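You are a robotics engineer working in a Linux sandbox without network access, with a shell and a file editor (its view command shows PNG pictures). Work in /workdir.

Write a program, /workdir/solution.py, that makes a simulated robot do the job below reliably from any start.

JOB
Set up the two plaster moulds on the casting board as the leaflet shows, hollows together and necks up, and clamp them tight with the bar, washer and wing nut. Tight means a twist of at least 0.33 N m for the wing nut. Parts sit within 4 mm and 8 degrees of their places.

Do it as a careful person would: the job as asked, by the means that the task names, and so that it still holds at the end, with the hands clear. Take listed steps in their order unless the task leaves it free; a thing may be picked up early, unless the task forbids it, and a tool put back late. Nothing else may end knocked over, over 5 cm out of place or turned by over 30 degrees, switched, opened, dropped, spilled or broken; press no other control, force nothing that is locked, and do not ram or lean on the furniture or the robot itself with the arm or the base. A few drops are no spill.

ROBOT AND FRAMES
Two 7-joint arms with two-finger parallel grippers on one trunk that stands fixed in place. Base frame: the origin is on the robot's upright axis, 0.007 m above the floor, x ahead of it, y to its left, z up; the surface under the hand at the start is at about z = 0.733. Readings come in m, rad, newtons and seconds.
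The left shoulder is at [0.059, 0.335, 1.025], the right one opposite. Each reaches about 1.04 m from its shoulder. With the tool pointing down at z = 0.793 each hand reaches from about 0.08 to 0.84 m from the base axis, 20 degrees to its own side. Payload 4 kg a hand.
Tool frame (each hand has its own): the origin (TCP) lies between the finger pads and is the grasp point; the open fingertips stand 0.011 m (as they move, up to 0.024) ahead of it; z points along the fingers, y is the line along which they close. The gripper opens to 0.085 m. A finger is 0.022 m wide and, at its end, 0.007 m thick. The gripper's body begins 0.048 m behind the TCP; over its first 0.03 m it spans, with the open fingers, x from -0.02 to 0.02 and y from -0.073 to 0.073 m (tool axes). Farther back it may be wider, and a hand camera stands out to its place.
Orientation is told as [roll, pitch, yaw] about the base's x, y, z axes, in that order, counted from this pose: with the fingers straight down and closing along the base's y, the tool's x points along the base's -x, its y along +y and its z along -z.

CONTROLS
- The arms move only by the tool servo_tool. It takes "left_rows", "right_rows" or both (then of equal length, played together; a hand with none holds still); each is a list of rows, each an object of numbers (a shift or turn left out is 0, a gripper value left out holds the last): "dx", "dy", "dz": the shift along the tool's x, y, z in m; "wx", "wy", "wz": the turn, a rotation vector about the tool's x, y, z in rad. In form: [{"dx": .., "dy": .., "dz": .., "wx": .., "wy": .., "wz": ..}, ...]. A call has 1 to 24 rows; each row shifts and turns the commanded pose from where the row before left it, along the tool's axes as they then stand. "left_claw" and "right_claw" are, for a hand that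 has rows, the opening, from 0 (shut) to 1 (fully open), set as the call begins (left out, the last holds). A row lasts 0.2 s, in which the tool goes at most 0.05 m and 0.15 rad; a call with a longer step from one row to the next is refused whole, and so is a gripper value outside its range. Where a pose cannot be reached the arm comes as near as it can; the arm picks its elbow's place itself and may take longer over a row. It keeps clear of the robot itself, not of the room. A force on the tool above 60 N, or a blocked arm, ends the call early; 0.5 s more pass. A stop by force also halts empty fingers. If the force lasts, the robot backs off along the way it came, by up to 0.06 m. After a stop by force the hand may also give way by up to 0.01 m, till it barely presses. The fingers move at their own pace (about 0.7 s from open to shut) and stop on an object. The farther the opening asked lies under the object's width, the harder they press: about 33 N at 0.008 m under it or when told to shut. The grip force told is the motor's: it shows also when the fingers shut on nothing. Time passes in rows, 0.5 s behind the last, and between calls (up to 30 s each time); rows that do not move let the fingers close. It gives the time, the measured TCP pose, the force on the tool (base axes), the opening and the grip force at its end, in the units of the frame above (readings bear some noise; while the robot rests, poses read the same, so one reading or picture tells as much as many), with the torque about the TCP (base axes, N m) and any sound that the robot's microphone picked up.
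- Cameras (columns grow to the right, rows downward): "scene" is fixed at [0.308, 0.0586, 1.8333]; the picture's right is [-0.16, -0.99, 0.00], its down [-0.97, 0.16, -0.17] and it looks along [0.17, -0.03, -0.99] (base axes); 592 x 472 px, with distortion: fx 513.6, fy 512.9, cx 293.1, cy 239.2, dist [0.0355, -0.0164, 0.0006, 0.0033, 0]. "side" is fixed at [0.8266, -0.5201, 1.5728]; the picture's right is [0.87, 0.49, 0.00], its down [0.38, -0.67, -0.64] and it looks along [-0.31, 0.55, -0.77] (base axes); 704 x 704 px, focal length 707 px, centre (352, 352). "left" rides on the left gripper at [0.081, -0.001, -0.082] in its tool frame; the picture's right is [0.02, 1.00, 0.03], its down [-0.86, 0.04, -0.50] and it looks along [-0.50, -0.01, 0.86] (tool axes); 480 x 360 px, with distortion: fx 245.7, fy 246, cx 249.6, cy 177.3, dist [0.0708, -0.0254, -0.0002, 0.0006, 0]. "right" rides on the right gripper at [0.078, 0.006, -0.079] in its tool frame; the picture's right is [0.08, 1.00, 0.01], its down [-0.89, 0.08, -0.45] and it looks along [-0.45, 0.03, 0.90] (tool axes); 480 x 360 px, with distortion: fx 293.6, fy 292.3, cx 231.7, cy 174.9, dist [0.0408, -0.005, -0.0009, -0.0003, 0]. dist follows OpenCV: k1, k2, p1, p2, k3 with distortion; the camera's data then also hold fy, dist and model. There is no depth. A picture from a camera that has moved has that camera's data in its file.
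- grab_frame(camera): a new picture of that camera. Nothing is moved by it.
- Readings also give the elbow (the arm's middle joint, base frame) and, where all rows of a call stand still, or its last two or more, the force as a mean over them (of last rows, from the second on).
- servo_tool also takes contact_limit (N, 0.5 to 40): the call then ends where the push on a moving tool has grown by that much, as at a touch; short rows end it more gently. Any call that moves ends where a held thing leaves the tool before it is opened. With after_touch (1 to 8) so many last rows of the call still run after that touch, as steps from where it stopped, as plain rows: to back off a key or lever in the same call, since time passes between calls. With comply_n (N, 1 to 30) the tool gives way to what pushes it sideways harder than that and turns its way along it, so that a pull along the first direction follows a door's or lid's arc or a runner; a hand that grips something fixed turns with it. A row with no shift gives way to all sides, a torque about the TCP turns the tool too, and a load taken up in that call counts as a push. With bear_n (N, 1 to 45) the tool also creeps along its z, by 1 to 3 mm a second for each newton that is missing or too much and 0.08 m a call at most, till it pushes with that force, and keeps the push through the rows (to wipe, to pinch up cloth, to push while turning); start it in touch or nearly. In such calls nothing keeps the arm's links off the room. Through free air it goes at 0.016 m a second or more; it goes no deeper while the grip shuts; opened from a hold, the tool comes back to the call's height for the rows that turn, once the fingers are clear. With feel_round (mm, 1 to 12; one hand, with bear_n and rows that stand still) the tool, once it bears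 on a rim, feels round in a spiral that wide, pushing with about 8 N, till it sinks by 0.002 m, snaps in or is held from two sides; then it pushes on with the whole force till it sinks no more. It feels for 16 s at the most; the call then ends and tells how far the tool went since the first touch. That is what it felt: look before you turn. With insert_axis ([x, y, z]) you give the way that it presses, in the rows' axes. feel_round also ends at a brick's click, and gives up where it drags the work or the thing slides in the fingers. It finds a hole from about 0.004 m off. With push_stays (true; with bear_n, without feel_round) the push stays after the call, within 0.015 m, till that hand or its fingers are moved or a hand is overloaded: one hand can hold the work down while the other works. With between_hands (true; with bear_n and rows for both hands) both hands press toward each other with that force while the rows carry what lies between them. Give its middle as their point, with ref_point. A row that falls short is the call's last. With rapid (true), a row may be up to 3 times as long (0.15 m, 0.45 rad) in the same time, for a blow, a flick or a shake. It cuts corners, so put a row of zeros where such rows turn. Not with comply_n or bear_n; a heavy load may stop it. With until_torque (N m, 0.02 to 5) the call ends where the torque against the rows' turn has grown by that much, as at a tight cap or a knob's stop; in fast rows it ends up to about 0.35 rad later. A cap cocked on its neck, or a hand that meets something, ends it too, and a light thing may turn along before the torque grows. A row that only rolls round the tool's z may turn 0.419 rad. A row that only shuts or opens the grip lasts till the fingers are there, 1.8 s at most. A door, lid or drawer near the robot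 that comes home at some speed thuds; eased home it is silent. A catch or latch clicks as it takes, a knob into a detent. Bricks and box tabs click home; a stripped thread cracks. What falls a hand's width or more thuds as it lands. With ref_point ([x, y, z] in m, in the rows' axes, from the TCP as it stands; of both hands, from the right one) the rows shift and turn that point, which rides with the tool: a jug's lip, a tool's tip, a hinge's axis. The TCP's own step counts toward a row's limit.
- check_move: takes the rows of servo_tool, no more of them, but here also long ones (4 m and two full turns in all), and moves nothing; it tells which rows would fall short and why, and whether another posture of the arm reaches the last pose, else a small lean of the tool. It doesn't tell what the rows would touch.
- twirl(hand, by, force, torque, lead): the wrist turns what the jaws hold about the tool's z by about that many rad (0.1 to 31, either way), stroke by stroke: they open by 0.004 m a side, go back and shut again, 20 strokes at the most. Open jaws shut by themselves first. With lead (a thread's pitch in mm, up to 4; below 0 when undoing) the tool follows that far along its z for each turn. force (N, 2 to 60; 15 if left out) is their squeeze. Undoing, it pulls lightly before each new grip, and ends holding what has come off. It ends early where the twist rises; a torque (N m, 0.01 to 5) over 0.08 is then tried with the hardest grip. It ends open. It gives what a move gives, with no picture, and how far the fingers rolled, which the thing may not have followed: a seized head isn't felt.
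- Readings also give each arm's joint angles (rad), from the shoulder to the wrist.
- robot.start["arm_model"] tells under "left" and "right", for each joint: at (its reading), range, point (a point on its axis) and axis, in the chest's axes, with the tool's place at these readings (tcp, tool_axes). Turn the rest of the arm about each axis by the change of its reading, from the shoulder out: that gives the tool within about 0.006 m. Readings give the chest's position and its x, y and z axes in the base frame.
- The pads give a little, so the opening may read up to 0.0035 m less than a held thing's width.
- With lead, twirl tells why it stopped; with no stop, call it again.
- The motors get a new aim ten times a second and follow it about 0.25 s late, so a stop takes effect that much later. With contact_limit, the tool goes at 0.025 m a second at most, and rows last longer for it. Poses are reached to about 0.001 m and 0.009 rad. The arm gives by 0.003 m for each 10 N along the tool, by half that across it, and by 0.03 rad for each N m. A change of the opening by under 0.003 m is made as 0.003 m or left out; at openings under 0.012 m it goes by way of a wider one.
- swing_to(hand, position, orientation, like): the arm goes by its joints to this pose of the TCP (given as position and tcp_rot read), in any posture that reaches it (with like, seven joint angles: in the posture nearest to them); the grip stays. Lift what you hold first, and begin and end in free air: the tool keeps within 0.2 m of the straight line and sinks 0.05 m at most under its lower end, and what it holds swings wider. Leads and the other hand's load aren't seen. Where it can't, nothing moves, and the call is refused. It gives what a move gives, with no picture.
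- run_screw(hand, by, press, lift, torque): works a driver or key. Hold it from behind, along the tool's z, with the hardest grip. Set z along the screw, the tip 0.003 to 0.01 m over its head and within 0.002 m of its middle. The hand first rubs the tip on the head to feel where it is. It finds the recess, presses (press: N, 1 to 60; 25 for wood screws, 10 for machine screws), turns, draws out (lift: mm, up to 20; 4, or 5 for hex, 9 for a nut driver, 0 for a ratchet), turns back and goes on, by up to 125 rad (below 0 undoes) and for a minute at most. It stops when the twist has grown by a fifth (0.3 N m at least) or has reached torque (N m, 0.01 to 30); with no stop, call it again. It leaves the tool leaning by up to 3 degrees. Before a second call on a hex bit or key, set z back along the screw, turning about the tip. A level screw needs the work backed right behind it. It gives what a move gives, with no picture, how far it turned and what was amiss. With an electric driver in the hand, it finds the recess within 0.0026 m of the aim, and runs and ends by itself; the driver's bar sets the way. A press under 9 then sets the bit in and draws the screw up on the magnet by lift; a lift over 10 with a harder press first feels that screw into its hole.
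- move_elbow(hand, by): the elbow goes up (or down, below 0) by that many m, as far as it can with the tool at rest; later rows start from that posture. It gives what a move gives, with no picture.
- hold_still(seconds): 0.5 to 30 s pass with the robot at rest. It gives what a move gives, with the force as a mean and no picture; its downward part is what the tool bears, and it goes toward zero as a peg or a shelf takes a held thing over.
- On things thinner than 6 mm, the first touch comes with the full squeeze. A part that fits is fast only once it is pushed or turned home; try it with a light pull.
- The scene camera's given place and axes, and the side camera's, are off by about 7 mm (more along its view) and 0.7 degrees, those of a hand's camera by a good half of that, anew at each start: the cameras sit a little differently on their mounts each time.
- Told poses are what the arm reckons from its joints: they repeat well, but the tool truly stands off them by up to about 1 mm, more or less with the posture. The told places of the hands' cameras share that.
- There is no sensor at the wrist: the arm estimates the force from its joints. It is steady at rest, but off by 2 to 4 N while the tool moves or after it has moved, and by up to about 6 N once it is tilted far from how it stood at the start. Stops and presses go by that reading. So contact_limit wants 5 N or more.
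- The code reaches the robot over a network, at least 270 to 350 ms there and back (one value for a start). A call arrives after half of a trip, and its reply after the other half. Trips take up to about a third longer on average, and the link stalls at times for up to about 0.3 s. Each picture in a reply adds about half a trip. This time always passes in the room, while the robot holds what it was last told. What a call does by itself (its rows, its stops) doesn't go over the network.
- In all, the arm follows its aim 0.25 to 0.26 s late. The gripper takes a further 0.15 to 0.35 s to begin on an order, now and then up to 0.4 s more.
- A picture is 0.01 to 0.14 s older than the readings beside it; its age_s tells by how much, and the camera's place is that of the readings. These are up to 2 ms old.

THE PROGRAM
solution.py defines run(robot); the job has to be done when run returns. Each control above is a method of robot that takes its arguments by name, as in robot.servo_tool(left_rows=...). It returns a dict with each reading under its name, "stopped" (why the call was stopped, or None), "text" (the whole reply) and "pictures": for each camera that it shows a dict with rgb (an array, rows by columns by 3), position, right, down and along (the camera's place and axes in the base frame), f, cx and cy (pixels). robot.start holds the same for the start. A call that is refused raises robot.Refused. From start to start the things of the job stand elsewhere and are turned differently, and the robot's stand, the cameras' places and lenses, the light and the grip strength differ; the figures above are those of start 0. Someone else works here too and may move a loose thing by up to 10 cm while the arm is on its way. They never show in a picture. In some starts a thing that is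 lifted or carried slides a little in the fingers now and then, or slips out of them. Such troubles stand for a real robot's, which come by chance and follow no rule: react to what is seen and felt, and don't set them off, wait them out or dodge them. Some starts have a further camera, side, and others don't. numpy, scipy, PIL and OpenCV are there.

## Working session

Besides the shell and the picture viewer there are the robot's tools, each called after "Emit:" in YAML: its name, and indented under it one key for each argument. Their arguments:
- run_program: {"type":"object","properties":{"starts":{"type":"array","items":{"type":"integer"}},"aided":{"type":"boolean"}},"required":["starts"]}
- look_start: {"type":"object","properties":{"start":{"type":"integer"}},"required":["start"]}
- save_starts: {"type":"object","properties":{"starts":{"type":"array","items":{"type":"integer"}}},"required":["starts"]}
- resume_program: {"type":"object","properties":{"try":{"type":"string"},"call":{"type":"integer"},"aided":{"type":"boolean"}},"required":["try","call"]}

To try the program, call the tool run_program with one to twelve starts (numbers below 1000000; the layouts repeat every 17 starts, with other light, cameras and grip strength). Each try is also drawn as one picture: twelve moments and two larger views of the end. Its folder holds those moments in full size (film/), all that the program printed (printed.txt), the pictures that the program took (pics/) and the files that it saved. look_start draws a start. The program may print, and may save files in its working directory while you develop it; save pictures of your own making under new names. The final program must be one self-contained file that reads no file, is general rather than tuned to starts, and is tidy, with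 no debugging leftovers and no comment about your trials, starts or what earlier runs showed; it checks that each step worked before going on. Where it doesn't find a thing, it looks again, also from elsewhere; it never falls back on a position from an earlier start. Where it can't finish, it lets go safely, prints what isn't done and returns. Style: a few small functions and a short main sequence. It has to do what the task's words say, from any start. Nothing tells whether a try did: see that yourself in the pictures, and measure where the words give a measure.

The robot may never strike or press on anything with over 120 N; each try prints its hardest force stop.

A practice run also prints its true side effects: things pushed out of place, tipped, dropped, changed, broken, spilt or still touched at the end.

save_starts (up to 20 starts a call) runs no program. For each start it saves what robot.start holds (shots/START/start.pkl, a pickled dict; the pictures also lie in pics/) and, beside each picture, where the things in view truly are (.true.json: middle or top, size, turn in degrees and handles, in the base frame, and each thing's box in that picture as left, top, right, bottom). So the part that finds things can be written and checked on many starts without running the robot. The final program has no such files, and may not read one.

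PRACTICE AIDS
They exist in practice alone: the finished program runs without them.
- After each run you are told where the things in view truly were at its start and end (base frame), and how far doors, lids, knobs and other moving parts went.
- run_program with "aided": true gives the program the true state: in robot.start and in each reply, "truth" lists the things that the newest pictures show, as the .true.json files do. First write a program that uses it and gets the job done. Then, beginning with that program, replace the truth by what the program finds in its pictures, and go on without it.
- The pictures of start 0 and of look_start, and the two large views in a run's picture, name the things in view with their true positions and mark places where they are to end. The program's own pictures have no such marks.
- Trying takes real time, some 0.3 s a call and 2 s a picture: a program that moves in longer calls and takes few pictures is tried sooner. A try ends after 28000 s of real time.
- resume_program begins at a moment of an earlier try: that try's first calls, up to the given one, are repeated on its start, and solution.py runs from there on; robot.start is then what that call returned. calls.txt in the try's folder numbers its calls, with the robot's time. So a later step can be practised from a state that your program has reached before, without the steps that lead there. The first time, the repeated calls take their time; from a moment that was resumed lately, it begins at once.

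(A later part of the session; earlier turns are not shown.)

View /workdir/pics/m1.png

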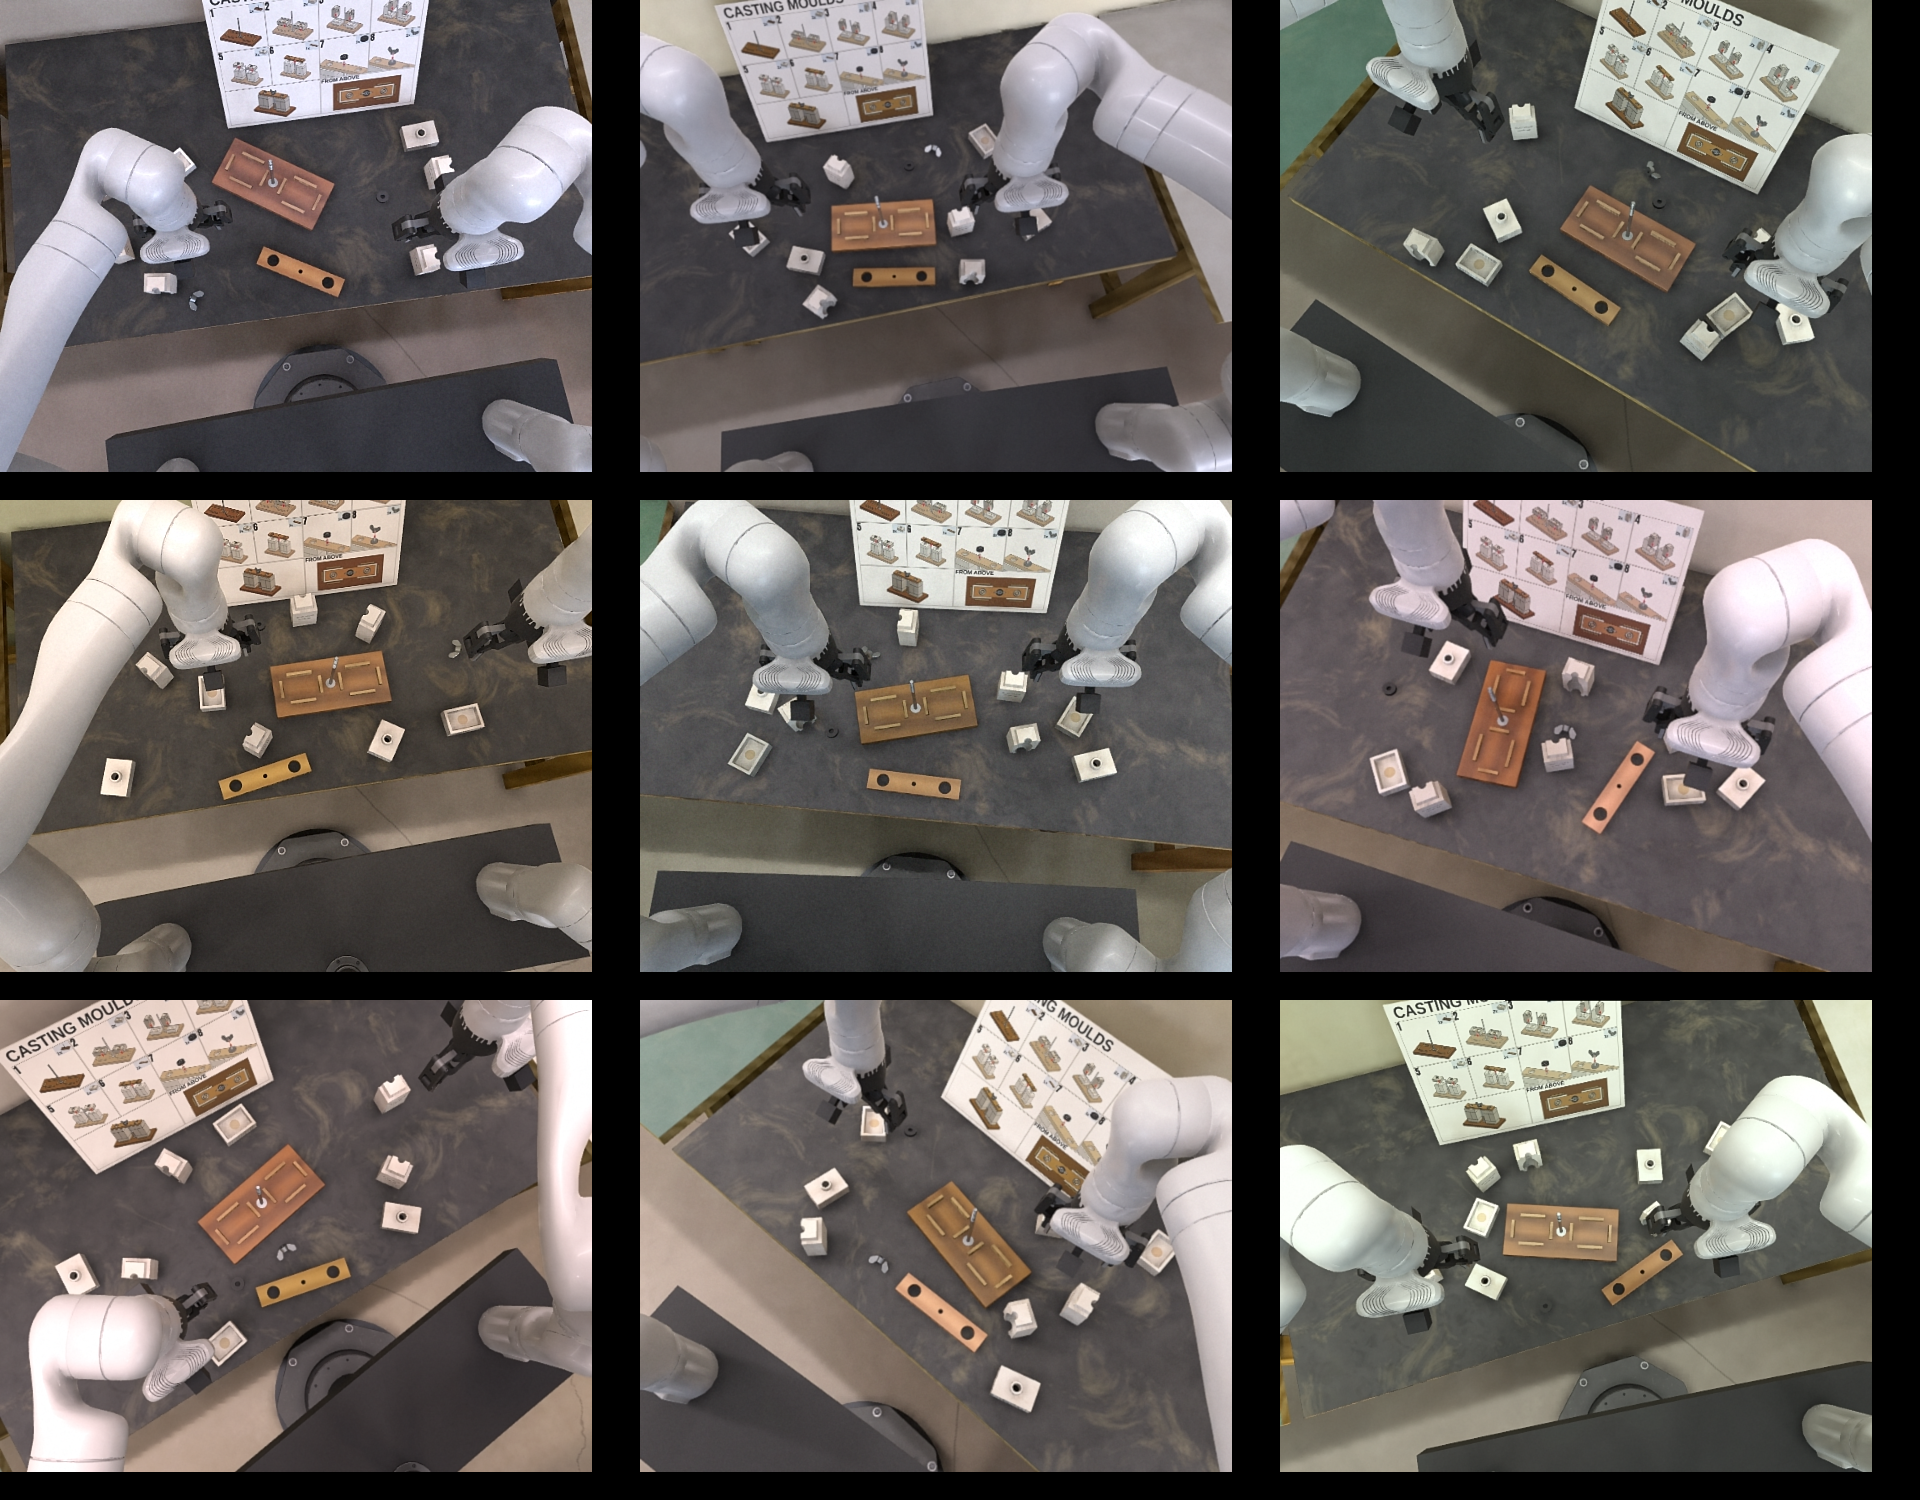

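```bash
cd /workdir; cat > dev/base.py <<'E'
import numpy as np, cv2, pickle
from scipy.spatial.transform import Rotation as Rot
DOWN = np.diag([-1.0, 1.0, -1.0])
def rz(a): return Rot.from_rotvec([0,0,a]).as_matrix()
def ry(a): return Rot.from_rotvec([0,a,0]).as_matrix()
def rx(a): return Rot.from_rotvec([a,0,0]).as_matrix()
class Arm:
    def __init__(s, robot, hand):
        s.robot, s.hand = robot, hand
        s.read(robot.start)
    def read(s, r):
        s.r = r
        s.p = np.array(r[s.hand+'_position']); s.R = Rot.from_euler('xyz', r[s.hand+'_tcp_rot']).as_matrix() @ DOWN
        s.q = np.array(r[s.hand+'_joint angles'])
        return r
    def rows(s, p, R, step=0.045, turn=0.14):
        w = Rot.from_matrix(s.R.T @ R).as_rotvec(); d = np.array(p) - s.p
        n = max(1, int(np.ceil(max(np.linalg.norm(d)/step, np.linalg.norm(w)/turn))))
        out = []
        for i in range(n):
            Ri = s.R @ Rot.from_rotvec(w*i/n).as_matrix()
            out.append(dict(zip(['dx','dy','dz','wx','wy','wz'], map(float, [*(Ri.T@d/n), *(w/n)]))))
        return out
    def go(s, p, R=None, claw=None, step=0.045, **kw):
        rows = s.rows(p, s.R if R is None else R, step)
        for i in range(0, len(rows), 24):
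            a = {s.hand+'_rows': rows[i:i+24], **kw}
            if claw is not None: a[s.hand+'_claw'] = claw
            r = s.read(s.robot.servo_tool(**a))
            if r['stopped']: print('stopped', r['stopped']); break
        return r
E
cat dev/base.py > solution.py; cat >> solution.py <<'E'
def run(robot):
    L, Rr = Arm(robot,'left'), Arm(robot,'right')
    T = robot.start['truth']
    print(T)
    shots=[]
    def shot(a):
        r = robot.grab_frame(camera=a.hand); shots.append((a.hand, a.p, a.R, r['pictures'][a.hand]))
    r = L.go([0.6,0.12,1.02], ry(-0.5)@DOWN)
    print(r['text']); print(r.keys(), r['pictures'].keys())
    shot(L)
    L.go([0.72,0.17,0.98], ry(-0.6)@DOWN); shot(L)
    L.go([0.72,0.02,0.98], ry(-0.6)@DOWN); shot(L)
    L.go([0.72,-0.15,0.98], ry(-0.6)@DOWN); shot(L)
    L.go([0.5,0.25,1.0], DOWN)
    for p in ([0.70,0.25,0.80],[0.43,0.248,0.86],[0.409,0.248,0.83],[0.45,0.307,0.86],[0.50,0.383,0.86]):
        L.go([*L.p[:2],0.92]); L.go([*p[:2],0.92]); r=L.go(p, DOWN); shot(L); print(p, L.p, r['t'])
    L.go([0.45,0.35,1.0], DOWN)
    for p in ([0.56,-0.185,0.80],[0.481,-0.316,0.84],[0.406,-0.235,0.86],[0.429,0.02,0.82],[0.6,0.0,0.94]):
        Rr.go([*Rr.p[:2],0.95]); Rr.go([*p[:2],0.95]); r=Rr.go(p, DOWN); shot(Rr); print(p, Rr.p, r['t'])
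    Rr.go([0.406,-0.3,0.95]); Rr.go([0.406,-0.28,0.88], rz(np.pi/2)@DOWN); shot(Rr); print(Rr.r['text'])
    Rr.go([0.406,-0.27,0.84], rz(np.pi/2)@ry(-0.4)@DOWN); shot(Rr); print(Rr.r['text'])
    Rr.go([0.406,-0.3,0.98], DOWN)
    pickle.dump(shots, open('shots.pkl','wb'))
E
```

```text
(no output)
```

Emit:
run_program:
  starts: [0]
  aided: true

```text
start 0: the program ran to its end; ended at 81 s after 56 calls; force stops 0; side effects: none; picture: runs/002_start0/film.png
truly, at the start (base frame, m): casting board middle [0.628, 0.045, 0.816], turned 54.0 degrees; mould foot middle [0.7, 0.25, 0.745], turned 121.0 degrees; mould collar middle [0.481, -0.316, 0.749], turned -130.0 degrees; mould half middle [0.45, 0.307, 0.773], turned -9.0 degrees; mould half middle [0.539, 0.383, 0.773], turned -81.0 degrees; mould foot middle [0.689, 0.389, 0.745], turned -75.0 degrees; mould collar middle [0.68, -0.29, 0.749], turned 92.0 degrees; mould half middle [0.406, -0.235, 0.773], turned 92.0 degrees; mould half middle [0.584, -0.304, 0.773], turned 91.0 degrees; clamp bar middle [0.429, 0.02, 0.739], turned -122.0 degrees; thrust washer middle [0.56, -0.185, 0.737], turned -123.0 degrees; wing nut middle [0.409, 0.248, 0.739], turned -34.0 degrees
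truly, at the end (base frame, m): casting board middle [0.628, 0.045, 0.816], turned 54.0 degrees; mould foot middle [0.7, 0.25, 0.745], turned 121.0 degrees; mould collar middle [0.481, -0.316, 0.749], turned -130.0 degrees; mould half middle [0.45, 0.307, 0.773], turned -9.0 degrees; mould half middle [0.539, 0.383, 0.773], turned -81.0 degrees; mould foot middle [0.689, 0.389, 0.745], turned -75.0 degrees; mould collar middle [0.68, -0.29, 0.749], turned 92.0 degrees; mould half middle [0.406, -0.235, 0.773], turned 92.0 degrees; mould half middle [0.584, -0.304, 0.773], turned 91.0 degrees; clamp bar middle [0.429, 0.02, 0.739], turned -122.0 degrees; thrust washer middle [0.56, -0.185, 0.737], turned -123.0 degrees; wing nut middle [0.409, 0.248, 0.739], turned -34.0 degrees
angles', 'right_elbow', "left joints allow a turn about the tool's z of", 'chest position', 'chest axes', 'truth', 'pictures']) dict_keys([])
[0.7, 0.25, 0.8] [0.7009 0.2504 0.8011] 17.8
[0.43, 0.248, 0.86] [0.4297 0.248  0.8606] 25.5
[0.409, 0.248, 0.83] [0.41   0.2481 0.8302] 29.7
[0.45, 0.307, 0.86] [0.45   0.3057 0.8597] 34.0
[0.5, 0.383, 0.86] [0.4994 0.3829 0.8607] 38.7
[0.56, -0.185, 0.8] [ 0.5606 -0.1854  0.8002] 45.9
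[0.481, -0.316, 0.84] [ 0.481  -0.3155  0.84  ] 52.8
[0.406, -0.235, 0.86] [ 0.4054 -0.2346  0.86  ] 57.4
[0.429, 0.02, 0.82] [0.4284 0.0212 0.8195] 64.2
[0.6, 0.0, 0.94] [ 6.002e-01 -1.000e-04  9.401e-01] 69.2
t: 75.8
left_position: [0.4501, 0.3499, 0.9993]
left_tcp_rot: [0.003, 0.0, 0.0]
left_wrist_force: [-1.7, 1.6, -0.3]
left_ft_torque: [-0.38, -0.25, 0.16]
left_opening: 0.085
left_grasp_force: 0.0
left_joint angles: [-0.654, 0.347, -0.81, 1.712, 0.272, 1.199, 2.916]
left_elbow: [0.1659, 0.4199, 1.422]
right_position: [0.4056, -0.2804, 0.8823]
right_tcp_rot: [-0.004, 0.002, 1.513]
right_wrist_force: [-0.5, -0.3, 0.4]
right_ft_torque: [0.08, -0.12, 0.09]
right_opening: 0.085
right_grasp_force: 0.1
right_joint angles: [-0.531, 1.543, -2.131, 2.047, 1.267, 2.051, 3.058]
right_elbow: [0.4149, -0.5561, 1.0421]
right hand out of reach, approached as far as the arm can: row 12 (row 12: joint 6, 7 at its end (1 is at the shoulder); short by 0.003 m and 0.052 rad)
right joints allow a turn about the tool's z of: [6.283, 0.0]
chest position: [-0.0002, 0.0001, 1.0247]
chest axes: [[1.0, 0.0, 0.0], [0.0, 1.0, 0.0], [0.0, 0.0, 1.0]]
t: 77.3
left_position: [0.4501, 0.3499, 0.9992]
left_tcp_rot: [0.003, 0.0, 0.0]
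left_wrist_force: [-1.6, 1.5, -0.5]
left_ft_torque: [-0.38, -0.23, 0.17]
left_opening: 0.085
left_grasp_force: 0.0
left_joint angles: [-0.654, 0.347, -0.81, 1.712, 0.272, 1.199, 2.916]
left_elbow: [0.166, 0.421, 1.4221]
right_position: [0.4047, -0.2793, 0.8799]
right_tcp_rot: [-0.002, -0.021, 1.515]
right_wrist_force: [-1.8, -0.9, 0.8]
right_ft_torque: [0.13, -0.29, 0.11]
right_opening: 0.085
right_grasp_force: 0.1
right_joint angles: [-0.538, 1.564, -2.149, 2.056, 1.272, 2.051, 3.06]
right_elbow: [0.4138, -0.5579, 1.0331]
right hand out of reach, approached as far as the arm can: row 1 (row 1: joint 6, 7 at its end (1 is at the shoulder); short by 0.012 m and 0.105 rad)
right joints allow a turn about the tool's z of: [6.283, 0.0]
chest position: [-0.0002, 0.0001, 1.0247]
chest axes: [[1.0, 0.0, 0.0], [0.0, 1.0, 0.0], [0.0, 0.0, 1.0]]
```

```bash
cd /workdir; ls runs/002_start0 runs/002_start0/pics; head -c 1500 runs/002_start0/calls.txt; grep -n -A22 '^t: ' runs/002_start0/printed.txt | head -30; cat > dev/mont.py <<'E'
import sys,cv2,numpy as np
def mont(ims,out,cols=3,scale=1):
    ims=[cv2.resize(i,None,fx=scale,fy=scale,interpolation=cv2.INTER_CUBIC if scale>1 else cv2.INTER_AREA) for i in ims]
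    h=max(i.shape[0] for i in ims); w=max(i.shape[1] for i in ims)
    rows=(len(ims)+cols-1)//cols
    W=np.zeros((rows*h,cols*w,3),np.uint8)
    for k,i in enumerate(ims): W[k//cols*h:k//cols*h+i.shape[0],k%cols*w:k%cols*w+i.shape[1]]=i
    cv2.imwrite(out,W)
if __name__=='__main__':
    mont([cv2.imread(f) for f in sys.argv[4:]],sys.argv[1],int(sys.argv[2]),float(sys.argv[3]))
E
python3 - <<'E'
import pickle,sys
sys.path.insert(0,'dev')
from mont import mont
s=pickle.load(open('runs/002_start0/shots.pkl','rb'))
ims=[x[3]['rgb'][:,:,::-1] for x in s]
mont(ims[:4],'pics/a.png',2,2)
mont(ims[4:10],'pics/b.png',3,1.4)
mont(ims[10:],'pics/c.png',3,1.4)
E
```

```text
runs/002_start0:
calls.txt
film
film.png
pics
printed.txt
shots.pkl
solution.py

runs/002_start0/pics:
000_left.json
000_left.png
000_right.json
000_right.png
000_scene.json
000_scene.png
000_side.json
000_side.png
002_left.json
002_left.png
004_left.json
004_left.png
007_left.json
007_left.png
009_left.json
009_left.png
016_left.json
016_left.png
021_left.json
021_left.png
026_left.json
026_left.png
030_left.json
030_left.png
035_left.json
035_left.png
041_right.json
041_right.png
047_right.json
047_right.png
051_right.json
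051_right.png
057_right.json
057_right.png
061_right.json
061_right.png
066_right.json
066_right.png
068_right.json
068_right.png
1 1.5 s servo_tool
2 1.9 s grab_frame
3 3.7 s servo_tool
4 4.0 s grab_frame
5 5.7 s servo_tool
6 6.0 s grab_frame
7 8.0 s servo_tool
8 8.4 s grab_frame
9 12.5 s servo_tool
10 14.5 s servo_tool
11 16.4 s servo_tool
12 17.8 s servo_tool
13 18.1 s grab_frame
14 20.5 s servo_tool
15 23.5 s servo_tool
16 25.5 s servo_tool
17 25.8 s grab_frame
18 27.3 s servo_tool
19 28.3 s servo_tool
20 29.7 s servo_tool
21 30.1 s grab_frame
22 31.5 s servo_tool
23 32.7 s servo_tool
24 34.0 s servo_tool
25 34.4 s grab_frame
26 35.9 s servo_tool
27 37.5 s servo_tool
28 38.7 s servo_tool
29 39.1 s grab_frame
30 41.0 s servo_tool
31 42.7 s servo_tool
32 44.3 s servo_tool
33 45.9 s servo_tool
34 46.2 s grab_frame
35 48.8 s servo_tool
36 51.2 s servo_tool
37 52.8 s servo_tool
38 53.1 s grab_frame
39 54.7 s servo_tool
40 56.2 s servo_tool
41 57.4 s servo_tool
42 57.8 s grab_frame
43 59.2 s servo_tool
44 62.0 s servo_tool
45 64.2 s servo_tool
46 64.7 s grab_frame
47 66.5 s servo_tool
48 68.2 s servo_tool
49 69.2 s servo_tool
50 69.5 s grab_frame
51 72.1 s servo_tool
52 75.8 s servo_tool
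53 76.1 s grab_frame
54 77.3 s servo_tool
55 77.6 s grab_frame
56 80.8 s servo_tool
2:t: 1.5
3-left_position: [0.6001, 0.1195, 1.0195]
4-left_tcp_rot: [0.0, -0.498, 0.004]
5-left_wrist_force: [-0.9, -2.1, -0.1]
6-left_ft_torque: [0.25, 0.03, 0.23]
7-left_opening: 0.085
8-left_grasp_force: 0.0
9-left_joint angles: [0.098, 0.447, -0.581, 1.578, 0.693, 0.86, 2.178]
10-left_elbow: [0.2379, 0.3191, 1.406]
11-right_position: [0.4239, -0.1788, 1.0704]
12-right_tcp_rot: [0.002, -0.003, -0.002]
13-right_wrist_force: [0.5, -1.0, 0.0]
14-right_ft_torque: [0.11, 0.06, 0.03]
15-right_opening: 0.085
16-right_grasp_force: 0.1
17-right_joint angles: [-0.309, 0.328, -0.96, 1.534, 0.271, 1.415, 2.473]
18-right_elbow: [0.1819, -0.3769, 1.425]
19-left joints allow a turn about the tool's z of: [1.047, -6.283]
20-chest position: [-0.0002, 0.0001, 1.0247]
21-chest axes: [[1.0, 0.0, 0.0], [0.0, 1.0, 0.0], [0.0, 0.0, 1.0]]
22-dict_keys(['stopped', 'text', 't', 'left_position', 'left_tcp_rot', 'left_wrist_force', 'left_ft_torque', 'left_opening', 'left_grasp_force', 'left_joint angles', 'left_elbow', 'right_position', 'right_tcp_rot', 'right_wrist_force', 'right_ft_torque', 'right_opening', 'right_grasp_force', 'right_joint angles', 'right_elbow', "left joints allow a turn about the tool's z of", 'chest position', 'chest axes', 'truth', 'pictures']) dict_keys([])
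23-[0.7, 0.25, 0.8] [0.7009 0.2504 0.8011] 17.8
24-[0.43, 0.248, 0.86] [0.4297 0.248  0.8606] 25.5
--
33:t: 75.8
34-left_position: [0.4501, 0.3499, 0.9993]
35-left_tcp_rot: [0.003, 0.0, 0.0]
36-left_wrist_force: [-1.7, 1.6, -0.3]
37-left_ft_torque: [-0.38, -0.25, 0.16]
38-left_opening: 0.085
```

View /workdir/pics/a.png

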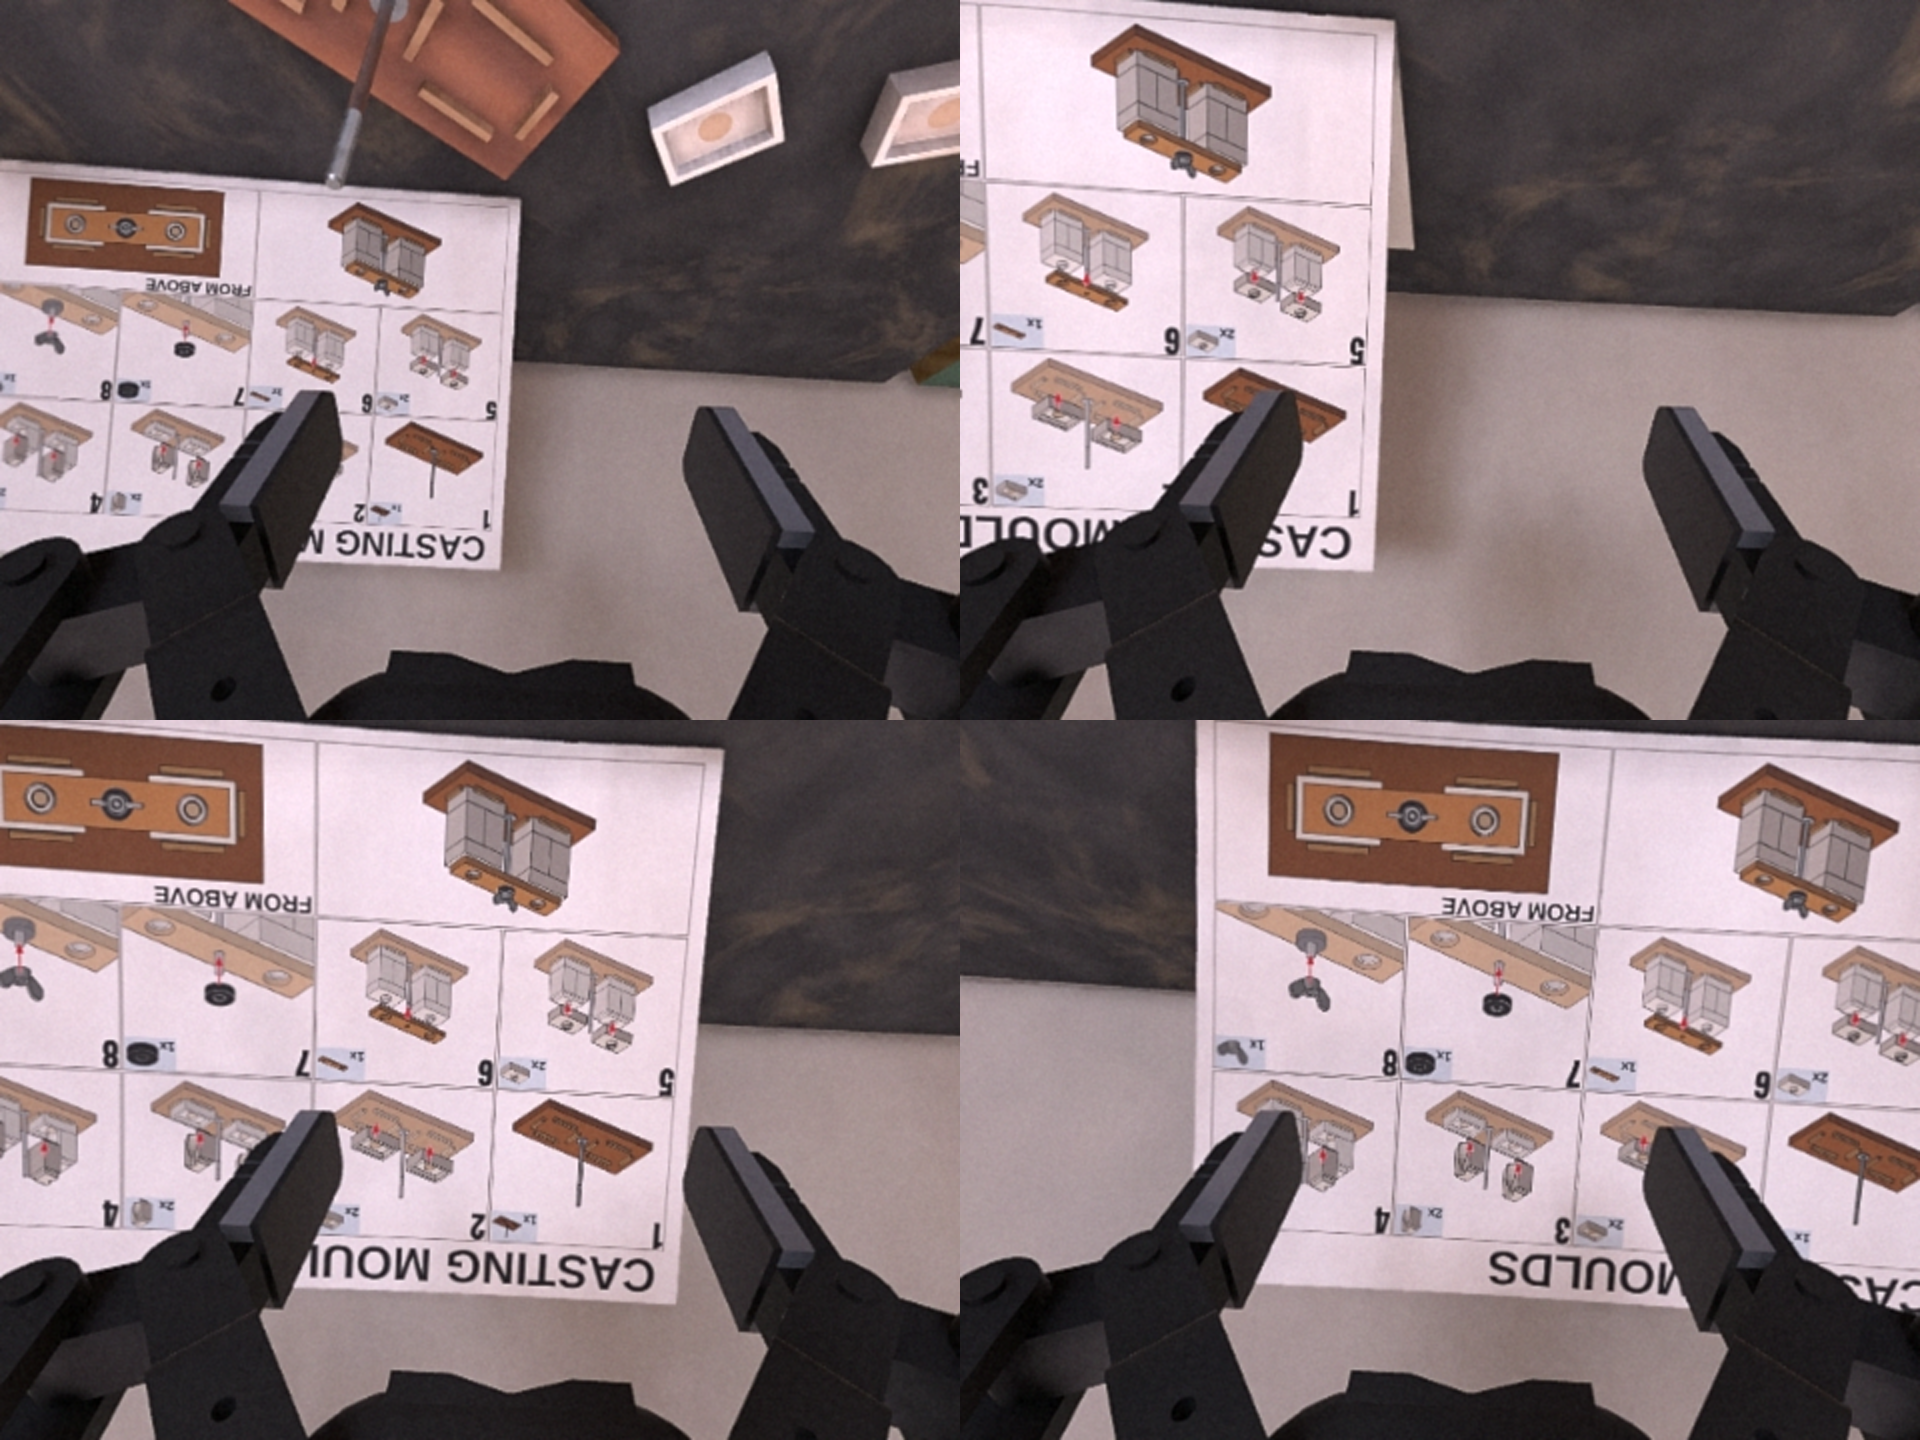

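View /workdir/pics/b.png

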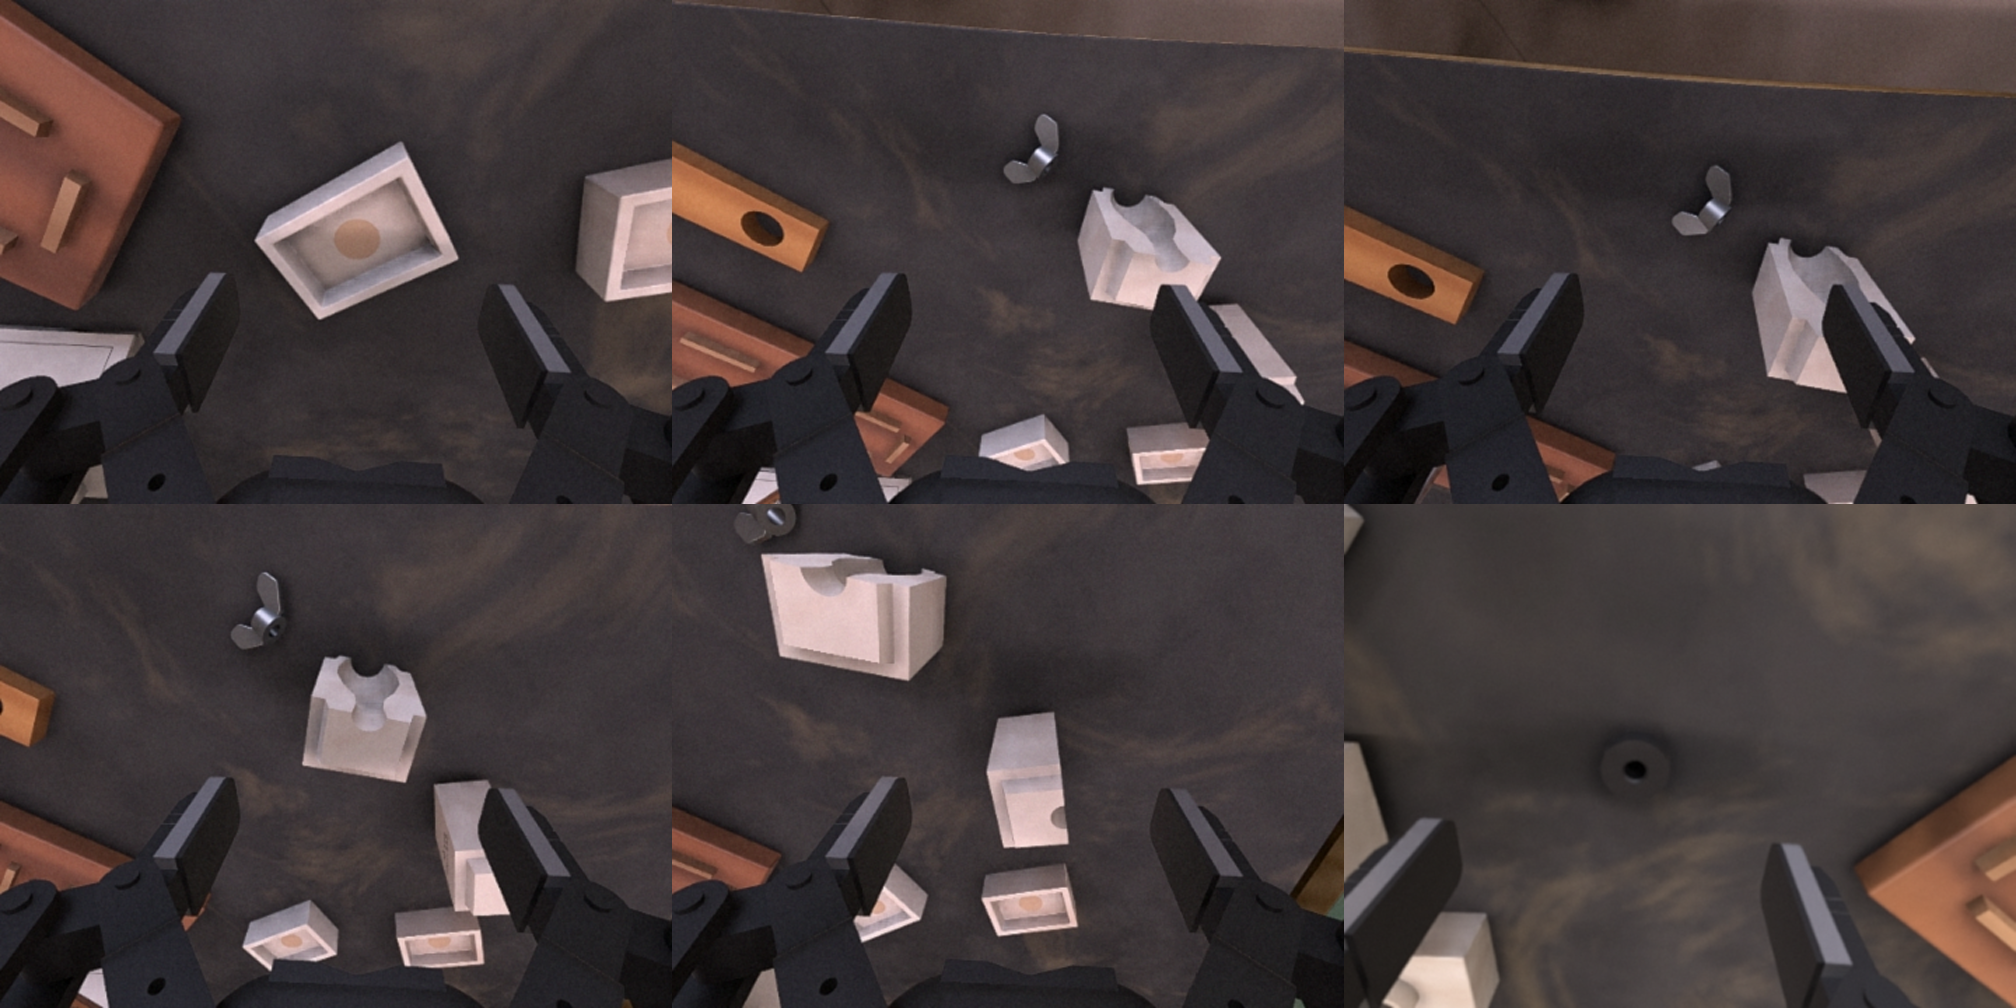

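View /workdir/pics/c.png

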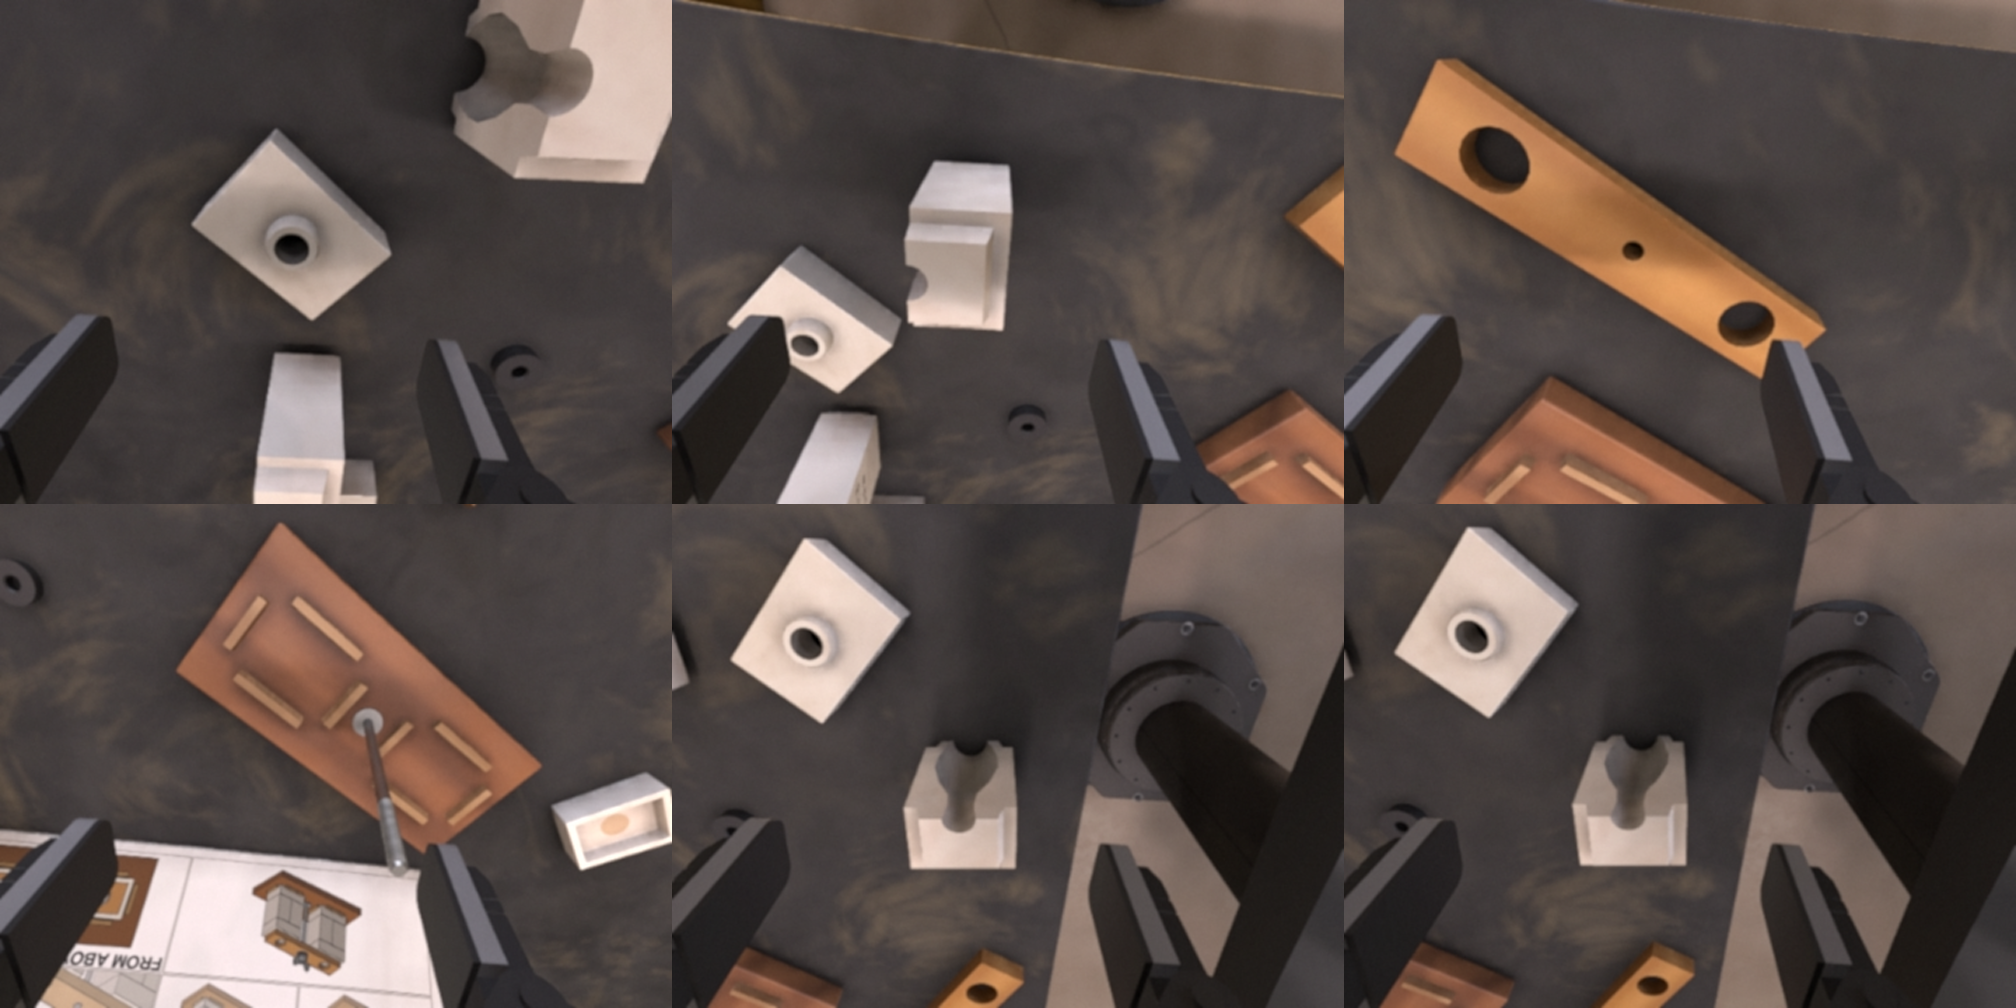

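Emit:
save_starts:
  starts: [17,34,51,18,35,22,39,27,44,31,48,32,1000,2001,3002,40003,50004,600005,700006,800007]

```text
shots/17: start.pkl, pics/000_scene.true.json, pics/000_right.true.json, pics/000_left.true.json, pics/000_side.true.json
shots/34: start.pkl, pics/000_scene.true.json, pics/000_right.true.json, pics/000_left.true.json, pics/000_side.true.json
shots/51: start.pkl, pics/000_scene.true.json, pics/000_right.true.json, pics/000_left.true.json, pics/000_side.true.json
shots/18: start.pkl, pics/000_scene.true.json, pics/000_right.true.json, pics/000_left.true.json, pics/000_side.true.json
shots/35: start.pkl, pics/000_scene.true.json, pics/000_right.true.json, pics/000_left.true.json, pics/000_side.true.json
shots/22: start.pkl, pics/000_scene.true.json, pics/000_right.true.json, pics/000_left.true.json, pics/000_side.true.json
shots/39: start.pkl, pics/000_scene.true.json, pics/000_right.true.json, pics/000_left.true.json, pics/000_side.true.json
shots/27: start.pkl, pics/000_scene.true.json, pics/000_right.true.json, pics/000_left.true.json, pics/000_side.true.json
shots/44: start.pkl, pics/000_scene.true.json, pics/000_right.true.json, pics/000_left.true.json, pics/000_side.true.json
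shots/31: start.pkl, pics/000_scene.true.json, pics/000_right.true.json, pics/000_left.true.json, pics/000_side.true.json
shots/48: start.pkl, pics/000_scene.true.json, pics/000_right.true.json, pics/000_left.true.json, pics/000_side.true.json
shots/32: start.pkl, pics/000_scene.true.json, pics/000_right.true.json, pics/000_left.true.json, pics/000_side.true.json
shots/1000: start.pkl, pics/000_scene.true.json, pics/000_right.true.json, pics/000_left.true.json, pics/000_side.true.json
shots/2001: start.pkl, pics/000_scene.true.json, pics/000_right.true.json, pics/000_left.true.json, pics/000_side.true.json
shots/3002: start.pkl, pics/000_scene.true.json, pics/000_right.true.json, pics/000_left.true.json, pics/000_side.true.json
shots/40003: start.pkl, pics/000_scene.true.json, pics/000_right.true.json, pics/000_left.true.json, pics/000_side.true.json
shots/50004: start.pkl, pics/000_scene.true.json, pics/000_right.true.json, pics/000_left.true.json, pics/000_side.true.json
shots/600005: start.pkl, pics/000_scene.true.json, pics/000_right.true.json, pics/000_left.true.json, pics/000_side.true.json
shots/700006: start.pkl, pics/000_scene.true.json, pics/000_right.true.json, pics/000_left.true.json, pics/000_side.true.json
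shots/800007: start.pkl, pics/000_scene.true.json, pics/000_right.true.json, pics/000_left.true.json, pics/000_side.true.json
```

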